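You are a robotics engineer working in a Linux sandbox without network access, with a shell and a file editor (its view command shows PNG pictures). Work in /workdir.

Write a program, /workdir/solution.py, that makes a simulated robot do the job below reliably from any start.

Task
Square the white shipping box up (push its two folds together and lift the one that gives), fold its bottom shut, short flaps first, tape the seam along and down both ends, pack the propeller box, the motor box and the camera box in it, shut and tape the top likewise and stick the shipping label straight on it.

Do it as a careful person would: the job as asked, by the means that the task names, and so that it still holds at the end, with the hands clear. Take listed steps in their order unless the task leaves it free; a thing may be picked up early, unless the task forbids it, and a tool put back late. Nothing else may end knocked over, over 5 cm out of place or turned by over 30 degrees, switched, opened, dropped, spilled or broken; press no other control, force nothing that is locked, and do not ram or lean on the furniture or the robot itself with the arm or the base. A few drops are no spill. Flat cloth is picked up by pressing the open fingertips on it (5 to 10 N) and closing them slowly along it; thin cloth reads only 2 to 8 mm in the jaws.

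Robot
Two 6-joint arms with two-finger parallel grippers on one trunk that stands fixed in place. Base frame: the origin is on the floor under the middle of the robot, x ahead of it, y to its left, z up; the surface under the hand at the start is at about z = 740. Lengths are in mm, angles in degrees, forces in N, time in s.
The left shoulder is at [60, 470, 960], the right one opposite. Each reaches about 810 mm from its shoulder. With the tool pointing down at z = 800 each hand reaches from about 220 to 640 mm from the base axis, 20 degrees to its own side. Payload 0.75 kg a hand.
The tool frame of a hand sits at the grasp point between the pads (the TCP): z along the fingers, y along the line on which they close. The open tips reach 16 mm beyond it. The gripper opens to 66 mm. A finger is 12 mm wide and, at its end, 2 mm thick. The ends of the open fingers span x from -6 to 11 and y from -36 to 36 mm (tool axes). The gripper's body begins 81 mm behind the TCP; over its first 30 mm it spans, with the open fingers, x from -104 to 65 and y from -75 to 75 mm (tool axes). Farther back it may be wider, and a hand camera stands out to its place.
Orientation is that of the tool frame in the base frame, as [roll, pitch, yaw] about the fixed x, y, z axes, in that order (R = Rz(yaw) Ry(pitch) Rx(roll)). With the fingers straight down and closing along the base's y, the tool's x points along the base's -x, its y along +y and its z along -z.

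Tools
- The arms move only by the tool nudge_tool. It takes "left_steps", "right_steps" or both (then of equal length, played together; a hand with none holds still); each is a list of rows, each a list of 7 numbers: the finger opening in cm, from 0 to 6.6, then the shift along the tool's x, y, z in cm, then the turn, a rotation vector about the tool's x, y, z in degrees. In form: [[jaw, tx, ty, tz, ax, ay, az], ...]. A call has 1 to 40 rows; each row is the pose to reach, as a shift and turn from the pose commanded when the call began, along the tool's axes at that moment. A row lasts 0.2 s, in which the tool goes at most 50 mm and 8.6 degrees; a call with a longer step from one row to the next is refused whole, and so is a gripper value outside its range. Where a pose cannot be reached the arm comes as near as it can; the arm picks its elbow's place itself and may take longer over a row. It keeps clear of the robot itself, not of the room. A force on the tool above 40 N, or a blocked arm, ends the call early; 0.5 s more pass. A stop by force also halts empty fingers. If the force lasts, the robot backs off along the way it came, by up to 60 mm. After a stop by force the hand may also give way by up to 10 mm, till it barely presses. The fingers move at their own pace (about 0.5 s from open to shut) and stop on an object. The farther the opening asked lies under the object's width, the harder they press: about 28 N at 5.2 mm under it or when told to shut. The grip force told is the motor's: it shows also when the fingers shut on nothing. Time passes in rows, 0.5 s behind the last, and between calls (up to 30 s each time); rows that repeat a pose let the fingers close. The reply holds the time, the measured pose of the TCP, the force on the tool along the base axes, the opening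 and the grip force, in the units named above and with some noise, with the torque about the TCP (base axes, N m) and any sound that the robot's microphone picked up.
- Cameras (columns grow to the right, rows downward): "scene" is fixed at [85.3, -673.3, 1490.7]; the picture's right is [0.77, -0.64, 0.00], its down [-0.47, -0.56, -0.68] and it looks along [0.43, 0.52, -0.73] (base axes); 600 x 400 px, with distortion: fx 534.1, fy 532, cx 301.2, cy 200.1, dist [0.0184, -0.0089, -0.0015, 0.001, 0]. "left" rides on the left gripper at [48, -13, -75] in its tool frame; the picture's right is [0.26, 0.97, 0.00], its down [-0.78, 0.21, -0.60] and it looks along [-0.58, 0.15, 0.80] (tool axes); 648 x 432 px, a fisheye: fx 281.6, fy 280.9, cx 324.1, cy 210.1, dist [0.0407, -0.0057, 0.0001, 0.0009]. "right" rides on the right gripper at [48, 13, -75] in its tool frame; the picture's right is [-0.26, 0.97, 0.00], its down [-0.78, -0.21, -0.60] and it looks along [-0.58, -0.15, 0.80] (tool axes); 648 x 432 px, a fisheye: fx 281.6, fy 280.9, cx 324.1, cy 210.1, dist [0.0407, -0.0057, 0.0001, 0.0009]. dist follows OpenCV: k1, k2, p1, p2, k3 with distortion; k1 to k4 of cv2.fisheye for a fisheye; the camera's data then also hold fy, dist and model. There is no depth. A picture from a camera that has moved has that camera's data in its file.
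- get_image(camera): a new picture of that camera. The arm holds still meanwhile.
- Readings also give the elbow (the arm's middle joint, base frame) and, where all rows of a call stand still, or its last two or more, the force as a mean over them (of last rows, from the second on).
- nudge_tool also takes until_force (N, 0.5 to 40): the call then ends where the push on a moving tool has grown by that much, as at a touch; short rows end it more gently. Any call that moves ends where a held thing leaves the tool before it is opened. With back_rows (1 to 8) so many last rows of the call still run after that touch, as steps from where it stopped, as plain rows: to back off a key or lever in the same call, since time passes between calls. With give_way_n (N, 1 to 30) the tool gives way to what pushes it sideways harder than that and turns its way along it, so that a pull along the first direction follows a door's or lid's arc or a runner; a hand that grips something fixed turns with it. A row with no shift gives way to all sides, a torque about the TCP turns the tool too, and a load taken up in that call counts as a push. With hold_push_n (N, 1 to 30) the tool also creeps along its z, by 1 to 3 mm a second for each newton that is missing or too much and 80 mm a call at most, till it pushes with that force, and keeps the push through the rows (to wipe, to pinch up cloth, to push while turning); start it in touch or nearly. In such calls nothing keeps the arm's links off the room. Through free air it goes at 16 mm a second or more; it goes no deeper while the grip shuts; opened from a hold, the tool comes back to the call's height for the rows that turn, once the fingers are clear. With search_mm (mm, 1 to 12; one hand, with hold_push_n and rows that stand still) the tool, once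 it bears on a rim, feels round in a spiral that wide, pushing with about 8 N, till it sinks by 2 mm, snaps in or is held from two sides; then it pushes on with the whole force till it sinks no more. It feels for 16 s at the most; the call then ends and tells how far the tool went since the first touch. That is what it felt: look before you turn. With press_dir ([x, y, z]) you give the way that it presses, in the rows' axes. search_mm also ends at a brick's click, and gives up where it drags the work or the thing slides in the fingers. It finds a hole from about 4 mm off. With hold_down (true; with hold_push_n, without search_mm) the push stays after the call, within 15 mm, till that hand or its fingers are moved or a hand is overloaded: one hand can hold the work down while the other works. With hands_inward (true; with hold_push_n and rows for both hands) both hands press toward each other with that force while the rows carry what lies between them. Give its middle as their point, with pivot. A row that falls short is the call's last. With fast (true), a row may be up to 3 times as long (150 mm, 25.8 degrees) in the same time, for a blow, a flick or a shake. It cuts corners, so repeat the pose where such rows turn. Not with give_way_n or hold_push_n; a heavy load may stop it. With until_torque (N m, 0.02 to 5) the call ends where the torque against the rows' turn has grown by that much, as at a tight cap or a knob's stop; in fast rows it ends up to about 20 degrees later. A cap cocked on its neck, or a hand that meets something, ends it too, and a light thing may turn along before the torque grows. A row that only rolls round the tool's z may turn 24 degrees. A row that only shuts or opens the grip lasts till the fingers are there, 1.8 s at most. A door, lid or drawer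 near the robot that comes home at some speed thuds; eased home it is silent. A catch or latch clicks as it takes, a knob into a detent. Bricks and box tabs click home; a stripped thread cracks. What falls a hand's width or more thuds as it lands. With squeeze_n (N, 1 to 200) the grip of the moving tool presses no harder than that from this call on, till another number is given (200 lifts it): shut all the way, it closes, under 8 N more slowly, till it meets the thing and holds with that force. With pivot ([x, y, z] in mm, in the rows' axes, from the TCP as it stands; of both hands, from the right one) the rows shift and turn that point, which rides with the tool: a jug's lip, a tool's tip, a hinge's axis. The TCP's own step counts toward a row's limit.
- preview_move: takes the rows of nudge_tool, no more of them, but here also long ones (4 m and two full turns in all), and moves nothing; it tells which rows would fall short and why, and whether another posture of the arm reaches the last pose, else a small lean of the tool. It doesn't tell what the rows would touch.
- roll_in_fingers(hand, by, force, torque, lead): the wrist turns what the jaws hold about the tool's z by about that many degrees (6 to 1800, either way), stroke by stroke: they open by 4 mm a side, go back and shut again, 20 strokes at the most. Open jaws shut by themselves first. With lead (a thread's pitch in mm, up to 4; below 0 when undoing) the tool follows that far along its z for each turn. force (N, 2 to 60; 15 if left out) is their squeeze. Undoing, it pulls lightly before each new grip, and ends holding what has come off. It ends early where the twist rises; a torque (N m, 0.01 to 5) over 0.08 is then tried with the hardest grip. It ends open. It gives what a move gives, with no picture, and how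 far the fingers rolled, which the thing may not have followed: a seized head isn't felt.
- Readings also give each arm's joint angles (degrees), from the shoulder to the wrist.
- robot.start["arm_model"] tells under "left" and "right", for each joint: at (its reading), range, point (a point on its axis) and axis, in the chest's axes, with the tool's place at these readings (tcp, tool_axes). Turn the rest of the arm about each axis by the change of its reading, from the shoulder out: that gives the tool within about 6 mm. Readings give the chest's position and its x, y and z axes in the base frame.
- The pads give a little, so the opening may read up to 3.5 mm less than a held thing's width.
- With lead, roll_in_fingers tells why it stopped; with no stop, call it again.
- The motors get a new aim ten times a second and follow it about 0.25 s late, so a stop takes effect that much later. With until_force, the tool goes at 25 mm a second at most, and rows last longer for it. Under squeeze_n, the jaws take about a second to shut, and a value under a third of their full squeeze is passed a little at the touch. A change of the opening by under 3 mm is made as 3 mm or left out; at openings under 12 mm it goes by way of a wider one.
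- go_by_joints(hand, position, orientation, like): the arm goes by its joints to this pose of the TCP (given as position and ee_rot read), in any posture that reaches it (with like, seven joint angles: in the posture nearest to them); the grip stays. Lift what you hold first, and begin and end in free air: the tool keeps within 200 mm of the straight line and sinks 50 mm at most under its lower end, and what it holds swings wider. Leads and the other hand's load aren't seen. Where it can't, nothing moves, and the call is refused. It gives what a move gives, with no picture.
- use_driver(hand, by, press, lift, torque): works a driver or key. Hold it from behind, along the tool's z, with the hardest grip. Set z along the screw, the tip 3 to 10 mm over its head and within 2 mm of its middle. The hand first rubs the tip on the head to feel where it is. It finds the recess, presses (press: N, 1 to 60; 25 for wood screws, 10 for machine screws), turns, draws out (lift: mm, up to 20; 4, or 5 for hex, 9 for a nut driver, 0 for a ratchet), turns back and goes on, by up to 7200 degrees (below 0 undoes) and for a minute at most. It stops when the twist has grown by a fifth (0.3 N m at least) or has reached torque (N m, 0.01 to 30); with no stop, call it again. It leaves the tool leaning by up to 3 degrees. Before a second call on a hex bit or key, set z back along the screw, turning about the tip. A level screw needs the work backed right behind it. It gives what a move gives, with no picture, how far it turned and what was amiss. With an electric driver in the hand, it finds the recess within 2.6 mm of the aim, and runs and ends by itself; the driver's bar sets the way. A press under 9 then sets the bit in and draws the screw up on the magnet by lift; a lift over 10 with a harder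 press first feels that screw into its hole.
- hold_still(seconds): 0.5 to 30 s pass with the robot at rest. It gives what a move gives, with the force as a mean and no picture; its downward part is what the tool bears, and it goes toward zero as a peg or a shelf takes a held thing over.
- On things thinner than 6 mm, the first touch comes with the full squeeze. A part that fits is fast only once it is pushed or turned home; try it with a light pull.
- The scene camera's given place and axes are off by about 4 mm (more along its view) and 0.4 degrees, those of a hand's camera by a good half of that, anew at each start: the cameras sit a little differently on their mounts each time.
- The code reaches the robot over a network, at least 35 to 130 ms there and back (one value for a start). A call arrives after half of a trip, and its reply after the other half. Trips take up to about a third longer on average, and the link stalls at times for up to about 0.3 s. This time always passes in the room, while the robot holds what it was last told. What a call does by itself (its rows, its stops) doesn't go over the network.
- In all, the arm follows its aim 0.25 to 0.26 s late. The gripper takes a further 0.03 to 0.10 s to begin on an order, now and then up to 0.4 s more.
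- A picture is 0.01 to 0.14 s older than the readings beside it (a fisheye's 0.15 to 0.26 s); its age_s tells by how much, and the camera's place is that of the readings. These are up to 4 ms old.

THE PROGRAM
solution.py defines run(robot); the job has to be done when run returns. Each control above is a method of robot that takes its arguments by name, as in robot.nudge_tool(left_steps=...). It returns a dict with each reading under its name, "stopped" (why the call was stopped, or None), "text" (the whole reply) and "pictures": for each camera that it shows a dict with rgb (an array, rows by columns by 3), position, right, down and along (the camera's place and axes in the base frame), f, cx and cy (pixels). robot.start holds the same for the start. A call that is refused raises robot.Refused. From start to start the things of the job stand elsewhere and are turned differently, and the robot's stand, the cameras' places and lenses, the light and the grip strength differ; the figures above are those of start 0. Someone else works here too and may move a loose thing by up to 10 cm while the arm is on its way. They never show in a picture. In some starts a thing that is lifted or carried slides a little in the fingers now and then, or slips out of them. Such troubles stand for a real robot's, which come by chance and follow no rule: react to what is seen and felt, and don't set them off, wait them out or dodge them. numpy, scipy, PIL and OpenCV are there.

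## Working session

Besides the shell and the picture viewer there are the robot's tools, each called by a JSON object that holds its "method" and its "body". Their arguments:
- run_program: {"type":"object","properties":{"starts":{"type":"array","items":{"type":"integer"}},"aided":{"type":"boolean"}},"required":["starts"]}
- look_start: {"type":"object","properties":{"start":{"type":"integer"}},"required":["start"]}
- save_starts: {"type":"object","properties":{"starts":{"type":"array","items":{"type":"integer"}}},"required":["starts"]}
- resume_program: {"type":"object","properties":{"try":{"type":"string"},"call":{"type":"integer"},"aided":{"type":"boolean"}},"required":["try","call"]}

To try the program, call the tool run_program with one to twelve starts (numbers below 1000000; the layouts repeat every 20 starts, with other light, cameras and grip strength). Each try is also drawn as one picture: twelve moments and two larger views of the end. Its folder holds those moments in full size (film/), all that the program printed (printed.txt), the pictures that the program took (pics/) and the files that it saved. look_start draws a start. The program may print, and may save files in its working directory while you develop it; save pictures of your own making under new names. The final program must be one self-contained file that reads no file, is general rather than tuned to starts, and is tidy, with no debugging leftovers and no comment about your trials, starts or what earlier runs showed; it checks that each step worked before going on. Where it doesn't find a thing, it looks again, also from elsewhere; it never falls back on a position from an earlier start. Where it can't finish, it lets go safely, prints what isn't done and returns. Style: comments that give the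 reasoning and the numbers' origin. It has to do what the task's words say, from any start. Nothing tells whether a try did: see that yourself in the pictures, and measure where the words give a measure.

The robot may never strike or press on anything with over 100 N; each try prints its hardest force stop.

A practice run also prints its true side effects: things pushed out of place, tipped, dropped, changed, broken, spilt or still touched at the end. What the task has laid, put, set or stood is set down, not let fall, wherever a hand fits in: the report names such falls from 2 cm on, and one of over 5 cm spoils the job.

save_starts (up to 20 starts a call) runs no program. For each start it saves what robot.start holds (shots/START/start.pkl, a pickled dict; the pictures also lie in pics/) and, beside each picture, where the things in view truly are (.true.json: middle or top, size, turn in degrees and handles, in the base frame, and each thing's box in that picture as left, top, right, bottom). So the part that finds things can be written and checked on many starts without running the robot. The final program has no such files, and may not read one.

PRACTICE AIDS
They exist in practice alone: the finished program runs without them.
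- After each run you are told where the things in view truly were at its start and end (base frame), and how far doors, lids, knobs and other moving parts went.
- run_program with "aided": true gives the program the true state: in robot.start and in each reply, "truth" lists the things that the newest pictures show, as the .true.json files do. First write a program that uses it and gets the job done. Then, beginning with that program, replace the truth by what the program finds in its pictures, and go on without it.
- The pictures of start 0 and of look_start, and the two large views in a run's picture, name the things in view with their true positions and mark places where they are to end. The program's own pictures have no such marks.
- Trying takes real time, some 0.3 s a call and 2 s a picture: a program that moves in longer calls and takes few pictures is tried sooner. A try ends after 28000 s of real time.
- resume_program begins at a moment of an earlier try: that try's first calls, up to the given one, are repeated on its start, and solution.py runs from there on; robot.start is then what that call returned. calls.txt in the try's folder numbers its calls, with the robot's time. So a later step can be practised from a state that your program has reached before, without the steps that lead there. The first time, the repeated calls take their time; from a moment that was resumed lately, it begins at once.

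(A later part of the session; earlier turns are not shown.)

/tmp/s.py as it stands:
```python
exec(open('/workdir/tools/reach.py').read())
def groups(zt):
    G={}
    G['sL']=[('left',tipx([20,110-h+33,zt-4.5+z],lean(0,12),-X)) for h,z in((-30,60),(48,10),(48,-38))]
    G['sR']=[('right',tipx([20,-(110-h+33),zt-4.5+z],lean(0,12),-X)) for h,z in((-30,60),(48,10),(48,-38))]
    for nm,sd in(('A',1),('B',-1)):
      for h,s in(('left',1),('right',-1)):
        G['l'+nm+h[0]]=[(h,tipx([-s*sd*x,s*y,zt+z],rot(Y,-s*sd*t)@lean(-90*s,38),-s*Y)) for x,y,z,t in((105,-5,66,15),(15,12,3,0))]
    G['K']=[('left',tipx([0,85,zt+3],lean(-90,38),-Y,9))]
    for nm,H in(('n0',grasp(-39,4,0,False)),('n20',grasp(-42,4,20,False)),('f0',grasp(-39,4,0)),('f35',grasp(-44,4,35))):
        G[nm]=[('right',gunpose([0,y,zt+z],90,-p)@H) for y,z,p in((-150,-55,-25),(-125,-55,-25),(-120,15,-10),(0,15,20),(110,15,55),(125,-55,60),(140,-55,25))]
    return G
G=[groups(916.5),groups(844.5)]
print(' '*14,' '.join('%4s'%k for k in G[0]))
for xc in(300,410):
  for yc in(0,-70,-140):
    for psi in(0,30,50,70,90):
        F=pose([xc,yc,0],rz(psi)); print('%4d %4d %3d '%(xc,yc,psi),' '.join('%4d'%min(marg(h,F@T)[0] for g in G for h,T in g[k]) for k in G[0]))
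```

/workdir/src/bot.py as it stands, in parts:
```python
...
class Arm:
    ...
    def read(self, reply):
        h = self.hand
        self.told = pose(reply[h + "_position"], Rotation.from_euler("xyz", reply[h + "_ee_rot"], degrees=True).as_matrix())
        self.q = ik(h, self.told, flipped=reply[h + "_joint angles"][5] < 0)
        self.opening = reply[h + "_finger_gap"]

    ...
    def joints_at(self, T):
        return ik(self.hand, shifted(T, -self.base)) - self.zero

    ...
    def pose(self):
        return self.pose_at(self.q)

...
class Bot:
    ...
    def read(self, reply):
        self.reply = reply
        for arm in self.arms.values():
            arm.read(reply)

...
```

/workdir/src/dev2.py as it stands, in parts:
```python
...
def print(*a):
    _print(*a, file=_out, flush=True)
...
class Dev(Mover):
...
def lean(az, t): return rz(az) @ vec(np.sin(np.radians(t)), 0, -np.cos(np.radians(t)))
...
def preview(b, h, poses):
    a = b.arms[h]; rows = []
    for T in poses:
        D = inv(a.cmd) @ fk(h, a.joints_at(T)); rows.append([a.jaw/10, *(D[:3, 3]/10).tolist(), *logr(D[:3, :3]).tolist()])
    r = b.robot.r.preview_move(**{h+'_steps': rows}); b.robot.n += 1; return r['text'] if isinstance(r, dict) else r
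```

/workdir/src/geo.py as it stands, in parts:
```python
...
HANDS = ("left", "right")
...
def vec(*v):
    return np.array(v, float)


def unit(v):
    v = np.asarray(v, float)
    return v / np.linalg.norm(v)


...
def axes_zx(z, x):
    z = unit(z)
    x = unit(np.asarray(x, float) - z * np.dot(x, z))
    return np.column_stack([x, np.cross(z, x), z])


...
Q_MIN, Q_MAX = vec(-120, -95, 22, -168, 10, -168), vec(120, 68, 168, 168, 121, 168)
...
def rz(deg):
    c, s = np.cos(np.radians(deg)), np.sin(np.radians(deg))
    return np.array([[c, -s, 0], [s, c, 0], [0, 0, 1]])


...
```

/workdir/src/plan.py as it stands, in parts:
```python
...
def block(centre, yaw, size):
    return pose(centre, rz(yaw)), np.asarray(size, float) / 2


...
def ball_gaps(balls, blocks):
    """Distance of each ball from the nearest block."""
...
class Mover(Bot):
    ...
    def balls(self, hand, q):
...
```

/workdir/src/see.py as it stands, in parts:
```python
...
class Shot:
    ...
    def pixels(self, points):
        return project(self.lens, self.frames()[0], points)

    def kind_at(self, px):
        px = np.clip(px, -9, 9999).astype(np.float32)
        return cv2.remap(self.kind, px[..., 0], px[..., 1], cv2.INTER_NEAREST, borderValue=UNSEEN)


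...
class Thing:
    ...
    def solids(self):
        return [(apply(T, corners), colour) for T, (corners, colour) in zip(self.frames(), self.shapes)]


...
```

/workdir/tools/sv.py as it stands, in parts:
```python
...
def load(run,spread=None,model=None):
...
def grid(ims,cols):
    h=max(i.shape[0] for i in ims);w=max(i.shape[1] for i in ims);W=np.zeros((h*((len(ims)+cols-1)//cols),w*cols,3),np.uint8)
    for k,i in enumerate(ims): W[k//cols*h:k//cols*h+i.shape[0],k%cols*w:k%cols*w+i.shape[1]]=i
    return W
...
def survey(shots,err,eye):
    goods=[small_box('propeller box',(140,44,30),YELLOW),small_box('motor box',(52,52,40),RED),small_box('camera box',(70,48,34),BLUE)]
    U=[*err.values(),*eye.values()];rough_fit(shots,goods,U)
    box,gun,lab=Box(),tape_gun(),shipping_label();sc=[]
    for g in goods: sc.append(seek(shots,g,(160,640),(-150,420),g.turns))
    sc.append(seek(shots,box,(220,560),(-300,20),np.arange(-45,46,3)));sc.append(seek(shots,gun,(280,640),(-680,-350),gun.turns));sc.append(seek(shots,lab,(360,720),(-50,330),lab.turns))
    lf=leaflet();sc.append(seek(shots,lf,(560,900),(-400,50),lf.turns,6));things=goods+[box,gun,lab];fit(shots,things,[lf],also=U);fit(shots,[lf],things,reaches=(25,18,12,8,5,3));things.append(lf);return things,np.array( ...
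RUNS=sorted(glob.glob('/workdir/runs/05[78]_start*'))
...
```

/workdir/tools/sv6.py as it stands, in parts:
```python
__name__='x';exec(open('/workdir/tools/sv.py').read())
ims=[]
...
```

```bash
cd /workdir; for e in 13 15 17 24 35 36 38 39 40; do echo "## e$e"; cat src/e$e.py; done; cat src/tapex.py
```

```text
## e13
def run(robot):
    b = Dev(robot, state=('022_start10', 33)); b.right.jaw = 66
    sn = lambda t: 11*np.sin(np.radians(t))
    L = lambda y, dz, t: tipx([383, y, 740+dz], lean(-90, t), Y, 9)
    Rr = lambda y, z, t=28: tipx([383, y, z], lean(90, t), -Y, -2)
    yl = -70; yr = -440
    b.travel('right', Rr(yr-14, 790)); b.travel('left', L(yl+24, 45, 17))
    b.move(left=L(yl+22, 5, 17), right=Rr(yr-12, 750), step=10); b.settle('left', 'right', tolerance=1.5, tries=2)
    b.move(left=[L(yl+22, -1, 17), L(yl+10.5, -1, 17)], right=[Rr(yr-12, 744), Rr(yr, 744)], step=3, keep_trim=True)
    P = {'left': -16*Y, 'right': 16*Y}
    b.move(left=[L(yl+10.5, -1, 17)]*3, right=[Rr(yr, 744)]*3, keep_trim=True, push=P); b.say('left'); b.say('right')
    def arc(th):
        r = np.interp(th, [0, 30, 60], [150, 148, 140]); a = np.radians(th)
        return Rr(yl-220 - r*np.cos(a) - 3.5*np.sin(a), 744 + r*np.sin(a))
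    def left(th):
        t = np.interp(th, [20, 70], [17, 45]); return L(yl+11*np.cos(np.radians(t)) + 3*np.sin(np.radians(th)), -1, t)
    def sweep(a, c, **kw):
        th = np.linspace(a, c, int(abs(c-a)/4)+2)[1:]; b.move(left=[left(max(t, top)) for t in th], right=[arc(t) for t in th], keep_trim=True, **kw)
    top = 0
    sweep(0, 10, push=P); b.box('10'); sweep(10, 40); b.box('40'); sweep(40, 80); b.box('80'); top = 80
    sweep(80, 10); b.box('rest'); sweep(10, 80); b.box('80'); b.robot.hold_still(seconds=30); b.robot.hold_still(seconds=30); b.box('80'); sweep(80, 10); b.box('rest'); b.robot.hold_still(seconds=30); b.box('rest')
    sweep(10, 92); b.box('92'); sweep(92, 10); b.box('rest'); sweep(10, 104); b.box('104'); b.say('left'); b.say('right'); sweep(104, 10); b.box('rest'); b.mark()
    b.save()
## e15
def run(robot):
    b = Dev(robot, state=('025_start10', 64))
    b.move(left=shifted(b.left.goal, [0, 60, 80]), right=shifted(b.right.goal, [0, -20, 120])); b.things['box'] = [block([383, -241, 790], 0, [250, 345, 100])]
    b.travel('left', view('left', [300, 200, 980], [380, -200, 860]))
    def low(p, t, jaw=66, depth=35):   # lower pad point 'depth' from its tip at p
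        R = axes_zx(lean(0, t), -Y); s = np.sign(R[2, 1]); return pose(np.asarray(p, float) - R @ [3.5, -s*jaw/2, 16-depth], R)
    y = -241
    edge = lambda be, xf=508.5, y=-241, h=91: vec(xf, y, 740) + ry(be) @ [-251, 0, h]
    b.travel('right', low(edge(0)+[-40, 0, 24], 45, depth=28)); b.move(right=[low(edge(0)+[-8, 0, -8], 45, depth=28)], step=6); b.box('under', 'left')
    b.move(right=[low(edge(be), 45+be/3, depth=28) for be in range(0, 26, 3)], step=6); b.box('scooped', 'left')
    G = lambda be, xf=508.5, y=-241, dz=0: shifted(low(edge(be, xf, y, 93), 90-be, 0, 28), dz*Z)
    b.right.jaw = 0; b.move(right=G(32), step=25, wait=3); b.say('right'); b.box('pinched', 'left')
    b.move(right=G(32, dz=25), step=8); b.box('air', 'left')
    b.move(right=[G(32+58*s, 508.5-203*s, -241+161*s, 25) for s in np.linspace(0, 1, 8)[1:]], step=12); b.box('up', 'left')
    b.move(right=G(90, 305.5, -80, -1), step=5); b.box('down', 'left')
    b.grip(right=40); b.move(right=shifted(b.right.goal, [0, 0, 60])); b.box('free', 'left'); standing(b, 'left'); b.mark(); b.save()
## e17
def run(robot):
    b = Dev(robot, state=('029_start10', 109))
    F, th = frame(b)
    def P(side, th, z=962):
        d = rz(th) @ -Y; n = side * rz(90) @ d
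        return F @ pose(side*110*Y + 1.75*n + z*Z, axes_zx(-Z, -d))
    def sweep(a, c, z=974):
        T = np.linspace(a, c, int(abs(c-a)/5)+2)[1:]; b.move(left=[P(1, t, z) for t in T], right=[P(-1, t, z) for t in T])
    b.move(left=P(1, th), right=P(-1, th), step=12); b.grip(0, 0); b.move(left=P(1, th, 974), right=P(-1, th, 974), step=6)
    F = pose([350, -85, 0])
    sweep(th, 135); b.box('top'); sweep(135, 90); b.move(left=P(1, 90), right=P(-1, 90), step=4); b.grip(50, 50); b.box('free')
    b.move(left=P(1, 90, 1030), right=P(-1, 90, 1030)); F, th = frame(b); b.mark('square'); b.grip(0, 0)
    def S(side, a, r=45, off=5.5):
        a_ = np.radians(a); t = np.interp(a, [0, 90, 140], [32, 15, 12])
        p = vec(0, side*(110 - r*np.sin(a_) + off*np.cos(a_)), 912 + r*np.cos(a_) + off*np.sin(a_))
        return F @ tipx(p, lean(-90*side, t), -X)
    b.move(left=[shifted(S(1, 0), [0, 10, 50]), shifted(S(1, 0), [0, 10, 0])], right=[shifted(S(-1, 0), [0, -10, 50]), shifted(S(-1, 0), [0, -10, 0])])
    a0 = 0
    for top in (90, 125, 140):
        A = np.arange(a0, top+1, 5); b.move(left=[S(1, a) for a in A], right=[S(-1, a) for a in A]); b.box(top)
        print('clear', b.clearance('left', b.left.q, None, ['box']))
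        a0 = top-60; A = np.arange(top, a0-1, -10); b.move(left=[S(1, a) for a in A], right=[S(-1, a) for a in A]); b.box('rest')
    b.move(left=shifted(b.left.goal, [0, 20, 90]), right=shifted(b.right.goal, [0, -20, 90])); F, th = frame(b); b.mark('short'); b.save()
## e24
def run(robot):
    b = Dev(robot, state=('030_start10', 121)); F, th = frame(b); boxblocks(b, F, 991); b.things['gun'] = [block([421, -575, 769], 7, [307, 125, 58])]
    def P(s, F, z): return F @ pose([0, s*111.75, z], axes_zx(-Z, -X))
    b.move(**both(P, F, 1030)); b.move(**both(P, F, 962), step=12); b.grip(0, 0); b.move(**both(P, F, 977), step=6)
    F2 = pose([335, -75, 0], rz(50)); L = [blend(F, F2, s) for s in np.linspace(0, 1, 14)[1:]]
    b.move(left=[P(1, f, 977) for f in L], right=[P(-1, f, 977) for f in L]); b.move(**both(P, F2, 962), step=5); b.grip(50, 50); b.move(**both(P, F2, 1030))
    F, th = frame(b) if not DRY else (F2, 0); boxblocks(b, F, 991); b.mark('turned')
    crease_short(b, F, 916.5, 38); b.mark('short')
    F, th = frame(b) if not DRY else (F2, 0); fold_long(b, F, 916.5); b.mark('long'); b.save()
    F, th = frame(b) if not DRY else (F2, 0); boxblocks(b, F, 972)
    H = grasp(-44, 4, 35); fetch_gun(b, H); b.mark('gun'); hold_flaps(b, F, 916.5); boxblocks(b, F, 921)
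    F, th = frame(b) if not DRY else (F2, 0)
    b.travel('right', F @ gunpose([0, -145, 865], 90, 20) @ H, step=25, turn=5); b.settle('right'); inhand(b, H); b.mark('near'); b.save()
## e35
def run(robot):
    b = Dev(robot, state=('050_start10', 290)); F0 = pose([338, -52, 0], rz(48)); boxblocks(b, F0, 921); F = pose([330, -15, 0], rz(48))
    if DRY: b.look = lambda *a: None; b.truth = {'box inside': dict(top=[330, -15, 0], yaw=138)}
    carry(b, F0, F); F = upright(b); boxblocks(b, F, 921); b.mark('carried')
    flare(b, F); F = upright(b); b.things['box'] = [(F @ pose([0, 0, 830]), vec(120, 115, 90))]; b.mark('flared')
    b.travel('right', down([330, -330, 1000], 0))
    for name, a in (('propeller box', (-1, (0, -40), 38, 10)), ('motor box', (1, (41, 24), 0, 3)), ('camera box', (-1, (-32, 24), 8, 3))):
        pack(b, F, name, 'left', *a); F = upright(b); b.mark(name)
    b.save()
## e36
def run(robot):
    b = Dev(robot, state=('051_start10', 404)); F = pose([333, -18, 0], rz(47)); zt = 844.5; H = grasp(-44, 4, 35)
    b.things['box'] = [(F @ pose([0, 0, 830]), vec(120, 115, 90))]
    crease_short(b, F, zt, 26); b.mark('creased'); b.things['box'] = [(F @ pose([0, 0, 825]), vec(112, 115, 85))]
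    fold_long(b, F, zt, -32); b.mark('folded'); boxblocks(b, F, zt+55)
    fetch_gun(b, H); b.mark('gun')
    if not DRY: F = upright(b) if 'box inside' in b.truth else F
    hold_flaps(b, F, zt); boxblocks(b, F, zt+4.5); b.mark('held')
    tape(b, F, zt, H); put_gun(b, H); b.look('right'); b.look(); b.mark('taped'); b.save()
## e38
def run(robot):
    b = Dev(robot, state=('052_start10', 464)); F = pose([332, -22, 0], rz(46.5)); zt = 844.5; H0 = grasp(-44, 4, 35); holdgun(b, H0); boxblocks(b, F, zt+4.5)
    b.things['room'][2] = block([-260, 0, 1300], 0, [150, 200, 1000]); R = F[:3, :3]
    def G(y, z, pitch, x=0): return F @ gunpose([x, y, zt+z], 90, -pitch) @ H0
    def go(y, z, pitch, f, step=5, **kw):
        b.move(right=G(y, z, pitch), step=step, turn=3, push={'right': R @ vec(0, *f)}, keep_trim=True, **kw)
        N = inv(F) @ b.right.pose @ inv(H0); print(b.n, (y, z), 'grip', N[:3, 3]-[0, 0, zt], near(b, 'right'))
    b.move(left=shifted(b.left.goal, [0, 0, 25]), step=8); b.left.jaw = 30
    K2 = lambda z: F @ tipx([62, -10, zt+z], lean(180, 48), X, -2)
    b.travel('left', K2(40)); b.move(left=K2(3.5), step=8, push={'left': -20*Z})
    go(106, 14, 52, (3, -6), 6); go(124, 12, 55, (3, -4), 4); go(136, 3, 55, (2, -2), 4); go(134, -7, 55, (0, 0), 4); b.look()
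    go(124, -7, 55, (-6, 0), 3); go(124, -25, 55, (-6, -3)); b.look(); go(124, -53, 55, (-6, -3)); b.look(); b.mark('down')
    go(137, -45, 55, (0, 0)); go(140, 10, 45, (0, 0), 8); go(140, 70, 30, (0, 0), 10); go(140, 110, 20, (0, 0), 10); b.look()
    b.move(left=shifted(b.left.goal, [0, 0, 60]), step=12); put_gun(b, H0); b.look(); b.mark('taped')
    F1 = pose([355, -150, 0], rz(45)); slide(b, F, F1); boxblocks(b, F1, 849); b.mark('moved')
    b.left.jaw = 24; P = tipx([472, 85, 815], lean(0, 72), -Y); b.travel('left', shifted(P, -35*P[:3, 2])); b.settle('left'); b.look('left')
    b.move(left=P, step=5, keep_trim=True); b.settle('left'); lab(b, 'at', 'left'); b.mark('at label'); b.grip(left=0); lab(b, 'pinched', 'left')
    for d in ((0, 0, 12), (3, 0, 30), (10, 0, 55), (20, 0, 85), (20, 0, 130)):
        b.move(left=shifted(P, d), step=4, keep_trim=True); lab(b, d, 'left'); b.look()
    b.mark('label'); b.save()
## e39
def run(robot):
    b = Dev(robot, state=('054_start10', 536)); F = pose([420, -100.6, 0], rz(43)); top = 848.0; boxblocks(b, F, 849); b.things['room'][2] = block([-260, 0, 1300], 0, [150, 200, 1000])
    b.held['left'] = np.array([[0, 10, 50, 38], [0, 20, 85, 38]])
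    def L(y, z, t): return F @ tipx([32, y, top+z], lean(-90, 90-t), -X)
    def Rr(y, z): return F @ tipx([32, y, top+z], lean(90, 25), -Y)
    def tell(tag):
        b.look(); t = b.truth.get('shipping label'); print(b.n, tag, t and (apply(inv(F), t['centre']), t['yaw'], t['tilt'], t['foot_top_z']), 'tip', apply(inv(F) @ b.left.pose, [3.5, 0, 16]), b.truth.get('box', {}).get('centre'))
    b.travel('left', L(22, 100, 20), without=['box']); b.settle('left'); tell('above'); b.look('left')
    b.right.jaw = 50; b.right.tip = vec(3.5, 0, 16); b.travel('right', Rr(-95, 50)); b.look('right')
    for a in (36, 30, 22, 14, 7, 2):
        b.move(left=L(-57+100*np.cos(np.radians(a)), 100*np.sin(np.radians(a)), np.interp(a, [2, 36], [31, 20])), step=4, keep_trim=True); b.settle('left'); tell(a)
    b.look('right'); b.mark('laid')
    b.move(right=Rr(-20, 25), step=10); b.move(right=Rr(-20, -1), step=4, push={'right': -8*Z}); tell('pressed'); b.look('right')
    b.left.jaw = 12; b.move(left=[L(43+3, 2+5, 31)]*4, keep_trim=True); tell('open'); b.look('right')
    for y in (55, 70, 95): b.move(left=L(y, 8, 31), step=3, keep_trim=True); tell(y); b.look('right')
    b.move(left=L(120, 60, 31)); b.move(right=Rr(-20, 15), step=6); tell('free'); b.look('right')
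    for y in (-48, 10, 30, 50):
        b.move(right=Rr(y, 15), step=10); b.move(right=Rr(y, -1), step=4, push={'right': -8*Z}); b.move(right=Rr(y, 15), step=6); tell(y)
    b.move(right=Rr(-100, 60)); b.look('right'); b.look('left'); tell('end'); b.save()
## e40
def run(robot):
    F = pose([332, -22, 0], rz(46.5)); zt = 843; b, G, rep = tapesetup(robot, ('052_start10', 464), F, zt); H0 = grasp(-44, 4, 35)
    b.things['room'][2] = block([-260, 0, 1300], 0, [150, 200, 1000]); R = F[:3, :3]
    def go(y, z, pitch, f, step=5, **kw):
        b.move(right=G(y, z, pitch), step=step, turn=3, push={'right': R @ vec(0, *f)}, keep_trim=True, **kw)
        print(b.n, (y, z), 'F', R.T @ b.reply['right_force'], near(b, 'right'))
        if not DRY: rep('')
    b.move(left=shifted(b.left.goal, [0, 0, 25]), step=8); b.left.jaw = 30
    K2 = lambda z: F @ tipx([62, -10, zt+z], lean(180, 48), X, -2)
    b.travel('left', K2(40)); b.move(left=K2(3.5), step=8, push={'left': -20*Z})
    go(90, 13, 52, (2, -7), 6); go(104, 13, 55, (2, -7), 3); go(112, 12, 55, (2, -7), 2); go(120, 9, 55, (1, -7), 2); go(126, 3, 55, (0, -6), 2); go(127, -3, 55, (-2, -4), 2)
    go(124, -8, 55, (-7, -2), 2); go(124, -28, 55, (-7, -3), 4); go(124, -53, 55, (-7, -3), 4); b.mark('down')
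    go(134, -53, 55, (0, 0)); go(134, -43, 55, (0, 0), 2); go(134, -20, 55, (0, 0), 3); go(134, 30, 45, (0, 0), 5); go(134, 70, 30, (0, 0), 8); go(134, 110, 20, (0, 0), 10); b.look(); b.save()
def tapesetup(robot, state, F, zt=916.5):
    b = Dev(robot, state=state); H0 = grasp(-44, 4, 35); holdgun(b, H0); b.right.tip = inv(H0)[:3, 3]; boxblocks(b, F, zt+4.5)
    def G(y, z, pitch, x=0): return F @ gunpose([x, y, zt+z], 90, -pitch) @ H0
    def rep(tag):
        b.look(); t = b.truth; N = inv(F) @ b.right.pose @ inv(H0); s = ''
        if 'blue tape gun' in t:
            global print; keep = print; print = lambda *a: None; Hn = inhand(b, H0); print = keep; T = inv(F) @ b.right.pose @ inv(Hn)
            s = 'roller %s turn %s' % (T[:3, 3]-[0, 0, zt], logr((H0 @ inv(Hn))[:3, :3]))
        print(b.n, tag, 'grip', N[:3, 3]-[0, 0, zt], s, 'box', t.get('box inside', {}).get('top'), t.get('box inside', {}).get('yaw'), [round(t[k]['now']) for k in t if 'bottom' in k])
    return b, G, rep
```

```bash
cd /workdir; cat > tools/lay.py <<'E'
__name__='x';exec(open('/workdir/tools/sv.py').read())
out={};ims=[]
for run in RUNS:
    shots,err,eye,truth=load(run);things,sc=survey(shots,err,eye);out[int(run[-2:])]={t.name:t.where.value.copy() for t in things};out[int(run[-2:])]['err']={h:u.value for h,u in err.items()}
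    xs,ys=np.arange(900,100,-3.),np.arange(520,-760,-3.);gx,gy=np.meshgrid(xs,ys,indexing='ij');P=np.column_stack([gx.ravel(),gy.ravel(),np.full(gx.size,742)]);S=[]
    for s in shots:
        p=s.pixels(P).reshape(*gx.shape,2).astype(np.float32);v=cv2.remap(s.rgb,p[...,0],p[...,1],1).astype(float);v[s.kind_at(p)==UNSEEN]=np.nan;S.append(v)
    im=np.nan_to_num(np.nanmedian(S,0)).astype(np.uint8);c=lambda p:(int((520-p[1])/3),int((900-p[0])/3))
    for t in things:
        for corners,_ in t.solids(): cv2.polylines(im,[cv2.convexHull(np.array([c(p) for p in corners]))],True,(255,0,255))
    for x in (185,300,400,500): cv2.line(im,c((x,520)),c((x,-760)),(0,0,0) if x>200 else (255,0,0))
    cv2.line(im,c((100,0)),c((900,0)),(0,0,0));cv2.putText(im,run[-2:],(5,20),0,.7,(255,0,0),2);ims.append(im)
pickle.dump(out,open('/workdir/v/layouts.pkl','wb'));cv2.imwrite('v/a.png',grid(ims,4)[:,:,::-1])
E
python3 -W ignore tools/lay.py
```

```text
(no output)
```

View /workdir/v/a.png

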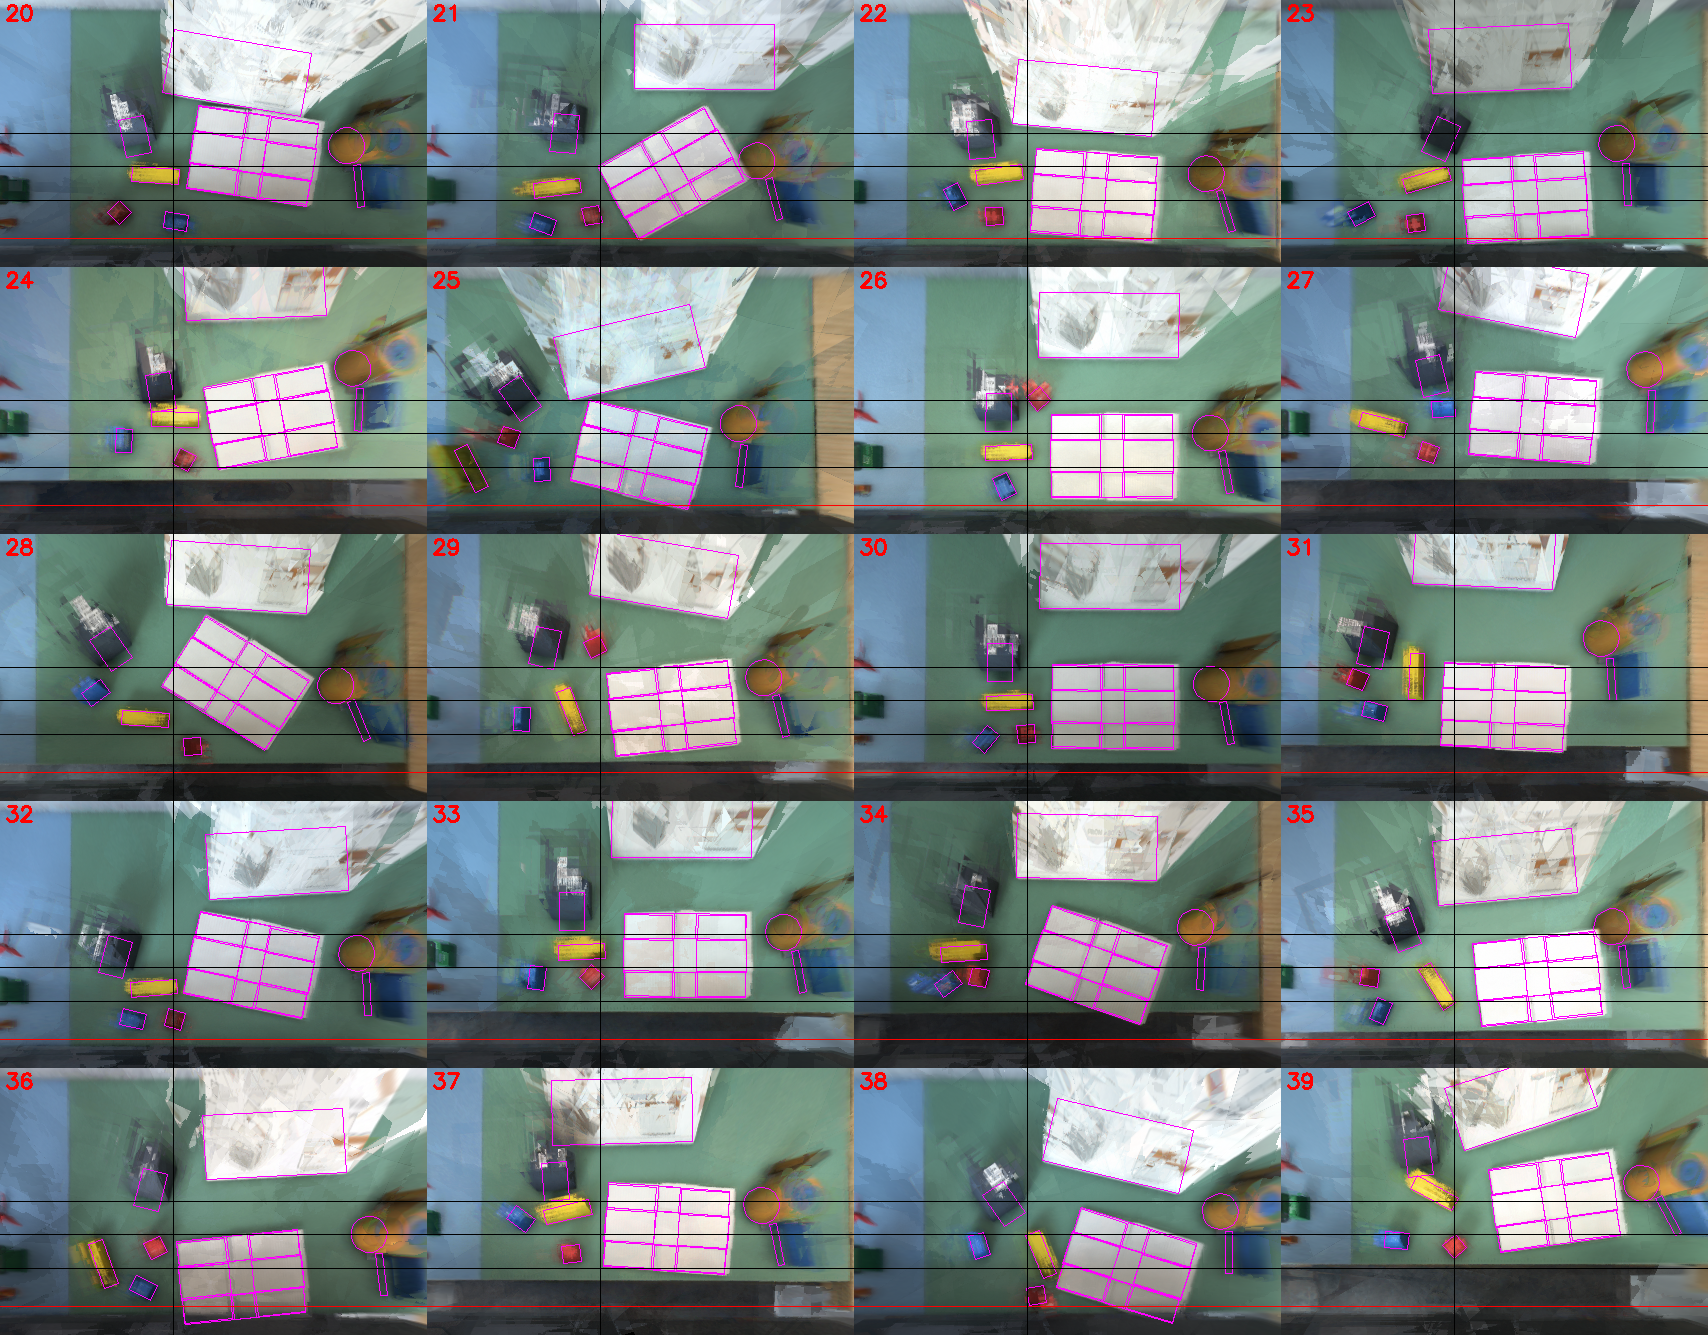

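```bash
cd /workdir; cat src/e12.py | head -40; cat tools/dry.py; cat b.sh tools/pr.sh; grep -h "meet the robot" -r runs/05[34]*/out.txt | head -5; grep -h STOP runs/0[45]*/out.txt | cut -c1-230 | grep -v "heard" | awk '{$1="";$2="";print}' | cut -c1-150 | sort | uniq -c | sort -rn | head -12
```

```text
def pusher(side, kind, t):
    """-> f(p): tool pose with the leading tip corner at p; corner's height when the tip is on the table; jaw; corner in tool"""
    z = lean(-90*side, t); s = np.sin(np.radians(t))
    if kind == 'x': R = axes_zx(z, side*Y); c = vec(-2, 0, 16); h = 11*s; jaw = 66
    else:
        R = axes_zx(z, -X); sg = np.sign(R[:, 1] @ (-side*Y))
        if kind == 'w': c = vec(3.5, 2*sg, 16); h = 4*s; jaw = 0
        if kind == 'p': c = vec(3.5, -33*sg, 16); h = 2*s; jaw = 66
    return (lambda p: pose(np.asarray(p, float) - R @ c, R)), h, jaw, c
def run(robot):
    b = Dev(robot, state=('022_start10', 33)); lastk = None
    cases = [(('x', l, 0), ('x', r, 0)) for r in (14, 21, 28) for l in (14, 21, 28)] + [(('w', l, 0), ('x', r, 0)) for l in (30, 38) for r in (14, 21, 28)] + [(('p', 14, dz), ('x', r, 0)) for dz in (0, 743) for r in (14, 21, 28)]
    for (kl, tl, zl), (kr, tr, zr) in cases:
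        b.look('scene'); t = b.truth; c0 = np.array(t['box inside']['top'], float); Rb = rz(t['box inside']['yaw']+90); c0[2] = 0
        A = c0 + Rb @ [44.5, 110, 0]; u = -Rb[:, 1]; C = A + 370*u
        L, hl, b.left.jaw, cl = pusher(1, kl, tl); Rr, hr, b.right.jaw, cr = pusher(-1, kr, tr)
        z1 = zl or 739+hl; z2 = zr or 739+hr
        if lastk != (kl, kr): b.travel('right', Rr(C+14*u+790*Z)); b.travel('left', L(A-14*u+790*Z))
        lastk = (kl, kr)
        b.move(left=[L(A-12*u+760*Z), L(A-12*u+(z1+5)*Z)], right=[Rr(C+12*u+760*Z), Rr(C+12*u+(z2+5)*Z)], step=10); b.settle('left', 'right', tolerance=1.5, tries=2)
        A = A + z1*Z; C = C + z2*Z
        b.move(left=[L(A-12*u), L(A)], right=[Rr(C+12*u), Rr(C)], step=3, keep_trim=True)
        out = ''
        for lift in (0, 20, 60):
            C2 = A + u*np.sqrt(370**2-lift**2); C2[2] = C[2]+lift; d = unit(C2-A)
            ok = b.move(left=[L(A)]*3, right=[Rr(C2)]*3, step=5, keep_trim=True, push={'left': 27*d, 'right': -27*d})
            a, c = apply(b.left.pose, cl), apply(b.right.pose, cr); b.look('scene')
            out += '| %.0f %.0f d%.0f F%.0f A%s ' % (a[2], c[2], np.linalg.norm(a-c), b.reply['right_force'][1], ang(b))
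            if not ok or (ang(b) or 0) > 5: break
        print(b.n, kl, tl, zl, kr, tr, zr, out)
        b.move(left=[L(A+Z), L(A-14*u+3*Z)], right=[Rr(C+3*Z+4*u), Rr(C+14*u+3*Z)], step=5, keep_trim=True)
        b.look('scene')
        if (ang(b) or 0) > 2.5:
            b.move(right=[Rr(C+14*u+80*Z), Rr(C-150*u+80*Z), Rr(C-150*u+6*Z), Rr(C-150*u+80*Z), Rr(C+14*u+80*Z)], step=15); b.look('scene'); print('flattened', ang(b))
# dry run of solution.py on a perfect robot: prints WARNs and joint ranges.  usage: dry.py [run dir with log.pkl for truth]
import sys,pickle,os,glob,json,numpy as np
os.makedirs('/tmp/dry',exist_ok=True); os.chdir('/tmp/dry')
G={}; exec(open('/workdir/solution.py').read(),G); globals().update({k:G[k] for k in 'fk ik MIRROR HANDS Rotation'.split()})
start=pickle.load(open('/workdir/shots/10/start.pkl','rb'))
truth=[]
for f in glob.glob('/workdir/shots/10/pics/*.true.json'):
    j=json.load(open(f)); truth+= j if isinstance(j,list) else j.get('things',[])
if len(sys.argv)>1:
    t={}
    for e in pickle.load(open('/workdir/'+sys.argv[1]+'/log.pkl','rb')):
        if len(sys.argv)<3 or e['n']<=int(sys.argv[2]): t.update(e['truth'])
    truth+=list(t.values())
class Fake:
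    class Refused(Exception): pass
    def __init__(s): s.start=start
    def get_image(s,camera): return dict(pictures=start['pictures'],truth=truth)
    def __getattr__(s,k): return lambda **kw: dict(start,stopped=None,text='')
G['Bot'].read=(lambda old: lambda s,r: old(s,r) if not hasattr(s,'reply') else None)(G['Bot'].read)
G['Bot'].settle=lambda *a,**k: None
old=G['Bot'].follow; R={h:[] for h in HANDS}
def follow(s,rows,**kw):
    r=old(s,rows,**kw)
    for h,q in rows.items(): a=s.arms[h]; a.q=q[-1]; a.told=fk(h,a.q); R[h]+=list(q)
    return r
G['Bot'].follow=follow
G['print']=G['print']; G['Dev'].say=lambda s,h,tag='': G['print'](s.n,tag,h[0],s.arms[h].q.round()) if os.environ.get('V') else None
G['Dev'].box=lambda s,*a,**k: s.look()
G['DRY']=True; G['run'](Fake())
print(''.join(l for l in open('out.txt') if l.startswith('WARN') or os.environ.get('V'))[:1500])
for h in HANDS:
    if R[h]: print(h,np.min(R[h],0).round(),np.max(R[h],0).round())
#!/bin/bash
cd /workdir; cat "$@" > solution.py; python3 -m py_compile solution.py && echo built $(wc -l < solution.py)
#!/bin/bash
# latest run's print, compact
R=$(ls -d /workdir/runs/*_start* | tail -1); cut -c1-${1:-230} $R/out.txt
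call 497 STOP  ["left hand out of reach, approached as far as the arm can: row 1 (row 1: the arm would meet the robot's body; short by 5.0 mm and 1.0 degrees"]
call 498 STOP  ["left hand out of reach, approached as far as the arm can: row 1 (row 1: the arm would meet the robot's body; short by 12.0 mm and 2.0 degree"]
call 499 STOP  ["left hand out of reach, approached as far as the arm can: row 1 (row 1: the arm would meet the robot's body; short by 13.0 mm and 1.0 degree"]
call 500 STOP  ["left hand out of reach, approached as far as the arm can: row 1 (row 1: the arm would meet the robot's body; short by 12.0 mm and 1.0 degree"]
call 501 STOP  ["left hand out of reach, approached as far as the arm can: row 1 (row 1: the arm would meet the robot's body; short by 12.0 mm and 2.0 degree"]
      2   STOP stopped in row 3 (right hand): the force on the tool passed its limit at 40 N (the readings are from after the []
      2   STOP ["left hand out of reach, approached as far as the arm can: row 1 (row 1: the arm would meet the robot's body; short by 12.0 mm and 2.0 degree"
      1   STOP stopped in row 6 (right hand): the force on the tool passed its limit at 40 N (the readings are from after the []
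      1   STOP stopped in row 4 (right hand): the force on the tool passed its limit at 47 N (the readings are from after the []
      1   STOP stopped in row 4 (right hand): the force on the tool passed its limit at 40 N (the readings are from after the []
      1   STOP stopped in row 3 (right hand): the held thing left the tool; the commanded pose is now the measured one []
      1   STOP stopped in row 2 (right hand): the held thing left the tool; the commanded pose is now the measured one []
      1   STOP stopped in row 16 (left hand): the force on the tool passed its limit at 52 N (the readings are from after the []
      1   STOP stopped in row 11 (right hand): the force on the tool passed its limit at 40 N (the readings are from after th []
      1   STOP stopped in row 10 (right hand): the force on the tool passed its limit at 43 N (the readings are from after th []
      1   STOP stopped (left hand): the held thing left the tool; the commanded pose is now the measured one ['stopped (left hand): the held thing left the to
      1   STOP ["left hand out of reach, approached as far as the arm can: row 1 (row 1: the arm would meet the robot's body; short by 5.0 mm and 1.0 degrees"
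```

```bash
cd /workdir; cat > src/e42.py <<'E'
import re
def run(robot):
    b = Dev(robot, cal={h: [0]*9 for h in HANDS}); rng = np.random.default_rng(1); out = []; plate = [block([-115, 0, 783], 0, [600, 1400, 100])]
    while len(out) < 90:
        h = HANDS[len(out) % 2]; a = b.arms[h]; R = axes_zx(lean(rng.uniform(-120, 120), rng.uniform(0, 85)), rz(rng.uniform(0, 360)) @ X)
        p = vec(rng.uniform(150, 330), rng.uniform(-50, 300)*(1 if h == 'left' else -1), rng.uniform(750, 850)); d = [X, Z, unit(X+Z)][rng.integers(3)]
        P = [pose(p+d*s, R) for s in np.arange(100, -15, -3)]; Q = [a.joints_at(T) for T in P]
        if any((q < Q_MIN).any() or (q > Q_MAX).any() for q in Q): continue
        g = [ball_gaps(b.balls(h, q), plate) for q in Q]
        if g[0].min() < 35 or g[-1].min() > -12: continue
        t = preview(b, h, P); m = re.search(r'row (\d+)[^;]*body', t)
        if len(out) < 2: print(t[:500])
        k = int(m.group(1))-1 if m else None; out.append((h, P, t))
        print(h[0], k, *(() if k is None else (round(g[k].min()), 'ball', g[k].argmin(), 'at', b.balls(h, Q[k])[g[k].argmin(), :3].round())))
    pickle.dump(out, open('prev.pkl', 'wb'))
E
./b.sh src/geo.py src/bot.py src/plan.py src/dev2.py src/e42.py
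```

```text
built 590
```

{"method": "run_program", "body": {"starts": [10], "aided": true}}

```text
start 10: the program ran to its end; ended at 13 s after 92 calls; force stops 0; side effects: none; picture: runs/059_start10/film.png
truly, at the start (base frame, mm): white shipping box middle [383.0, -180.0, 742.0], turned -90.0 degrees; propeller box middle [393.0, 55.0, 755.0], turned -88.0 degrees; white shipping box inside top [338.0, -180.0, 818.0], turned -90.0 degrees; motor box middle [300.0, 5.0, 760.0], turned -86.0 degrees; camera box middle [284.0, 125.0, 757.0], turned -41.0 degrees; shipping label middle [515.0, 85.0, 815.0], turned -90.0 degrees; white shipping box back wall middle [383.0, -330.0, 751.0], turned to 178.0 degrees (shut 90.0, open 0.0); white shipping box back bottom flap middle [294.0, -330.0, 751.0], turned to 0.0 degrees (shut 90.0, open 0.0); white shipping box back top flap middle [472.0, -330.0, 751.0], turned to 0.0 degrees (shut 90.0, open 0.0); white shipping box left wall middle [383.0, -145.0, 748.0], turned to 2.0 degrees (shut 90.0, open 0.0); white shipping box front bottom flap middle [294.0, -180.0, 742.0], turned to 0.0 degrees (shut 90.0, open 0.0); white shipping box front top flap middle [472.0, -180.0, 742.0], turned to 0.0 degrees (shut 90.0, open 0.0); white shipping box left bottom flap middle [298.0, -145.0, 748.0], turned to 0.0 degrees (shut 90.0, open 0.0); white shipping box left top flap middle [468.0, -145.0, 748.0], turned to 0.0 degrees (shut 90.0, open 0.0); blue tape gun middle [419.0, -566.0, 769.0], turned 10.0 degrees; label feeder middle [541.0, 85.0, 777.0], turned -90.0 degrees
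truly, at the end (base frame, mm): white shipping box middle [383.0, -180.0, 742.0], turned -90.0 degrees; propeller box middle [393.0, 55.0, 755.0], turned -88.0 degrees; white shipping box inside top [338.0, -180.0, 818.0], turned -90.0 degrees; motor box middle [300.0, 5.0, 760.0], turned -86.0 degrees; camera box middle [284.0, 125.0, 757.0], turned -41.0 degrees; shipping label middle [515.0, 85.0, 815.0], turned -90.0 degrees; white shipping box back wall middle [383.0, -330.0, 751.0], turned to 178.0 degrees (shut 90.0, open 0.0); white shipping box back bottom flap middle [294.0, -330.0, 751.0], turned to 0.0 degrees (shut 90.0, open 0.0); white shipping box back top flap middle [472.0, -330.0, 751.0], turned to 0.0 degrees (shut 90.0, open 0.0); white shipping box left wall middle [383.0, -145.0, 748.0], turned to 2.0 degrees (shut 90.0, open 0.0); white shipping box front bottom flap middle [294.0, -180.0, 742.0], turned to 0.0 degrees (shut 90.0, open 0.0); white shipping box front top flap middle [472.0, -180.0, 742.0], turned to 0.0 degrees (shut 90.0, open 0.0); white shipping box left bottom flap middle [298.0, -145.0, 748.0], turned to 0.0 degrees (shut 90.0, open 0.0); white shipping box left top flap middle [468.0, -145.0, 748.0], turned to 0.0 degrees (shut 90.0, open 0.0); blue tape gun middle [419.0, -566.0, 769.0], turned 10.0 degrees; label feeder middle [541.0, 85.0, 777.0], turned -90.0 degrees
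truly, parts that move: white shipping box back wall turns from 90 (shut) to 0 (open) degrees: 178 at the start, 178 to 178 on the way, 178 at the end; white shipping box back bottom flap turns from 90 (shut) to 0 (open) degrees: 0 at the start, 0 to 0 on the way, 0 at the end; white shipping box back top flap turns from 90 (shut) to 0 (open) degrees: 0 at the start, 0 to 0 on the way, 0 at the end; white shipping box left wall turns from 90 (shut) to 0 (open) degrees: 2 at the start, 2 to 2 on the way, 2 at the end; white shipping box front bottom flap turns from 90 (shut) to 0 (open) degrees: 0 at the start, 0 to 0 on the way, 0 at the end; white shipping box front top flap turns from 90 (shut) to 0 (open) degrees: 0 at the start, 0 to 0 on the way, 0 at the end; white shipping box left bottom flap turns from 90 (shut) to 0 (open) degrees: 0 at the start, 0 to 0 on the way, 0 at the end; white shipping box left top flap turns from 90 (shut) to 0 (open) degrees: 0 at the start, 0 to 0 on the way, 0 at the end
```

```bash
cd /workdir; tools/pr.sh 500 | head -8; tools/pr.sh | grep ball | sort -k5,5n -k3,3n | awk '{printf "b%s:%s ", $5,$3} END {print ""}'; tools/pr.sh | grep -c None
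```

```text
left hand would fall short: row 24, 25, 26, 27, 28, 29, 30, 31, 32, 33, 34, 35, 36, 37, 38, 39 (row 24: the arm would meet the robot's body; short by 4.0 mm and 0.0 degrees; no clear posture reaches the last pose from here; it does with the tool turned by [3.0, 28.0, 9.0] degrees about the base axes)
l 23 -4 ball 0 at [194. 203. 851.]
right hand would fall short: row 26, 27, 28, 29, 30, 31, 32, 33, 34, 35, 36, 37, 38, 39 (row 26: the arm would meet the robot's body; short by 4.0 mm and 0.0 degrees; no clear posture reaches the last pose from here)
r 25 0 ball 17 at [ 167. -205.  838.]
l None
r 27 -11 ball 6 at [ 164. -204.  840.]
l 23 -12 ball 10 at [175. 363. 851.]
r None
b0:-12 b0:-6 b0:-4 b4:-13 b4:-7 b6:-20 b6:-19 b6:-18 b6:-11 b6:-10 b7:-28 b7:-19 b7:-19 b7:-17 b7:-11 b7:-6 b9:-32 b9:-13 b9:-10 b9:-8 b9:-5 b10:-33 b10:-25 b10:-14 b10:-12 b11:9 b12:-9 b13:-4 b13:-1 b13:0 b13:0 b13:2 b14:-7 b15:-8 b16:-12 b16:-11 b16:-10 b16:-9 b16:-8 b16:-7 b16:-6 b16:-5 b16:-5 b16:-5 b17:-2 b17:-1 b17:0 b17:1 b17:2 b17:2 b17:3 b17:3 b18:-7 b18:-6 b19:-9 b19:-9 b19:-8 b19:-8 b19:-5 b20:-11 b20:-9 b20:-7 b20:-4 
27
```

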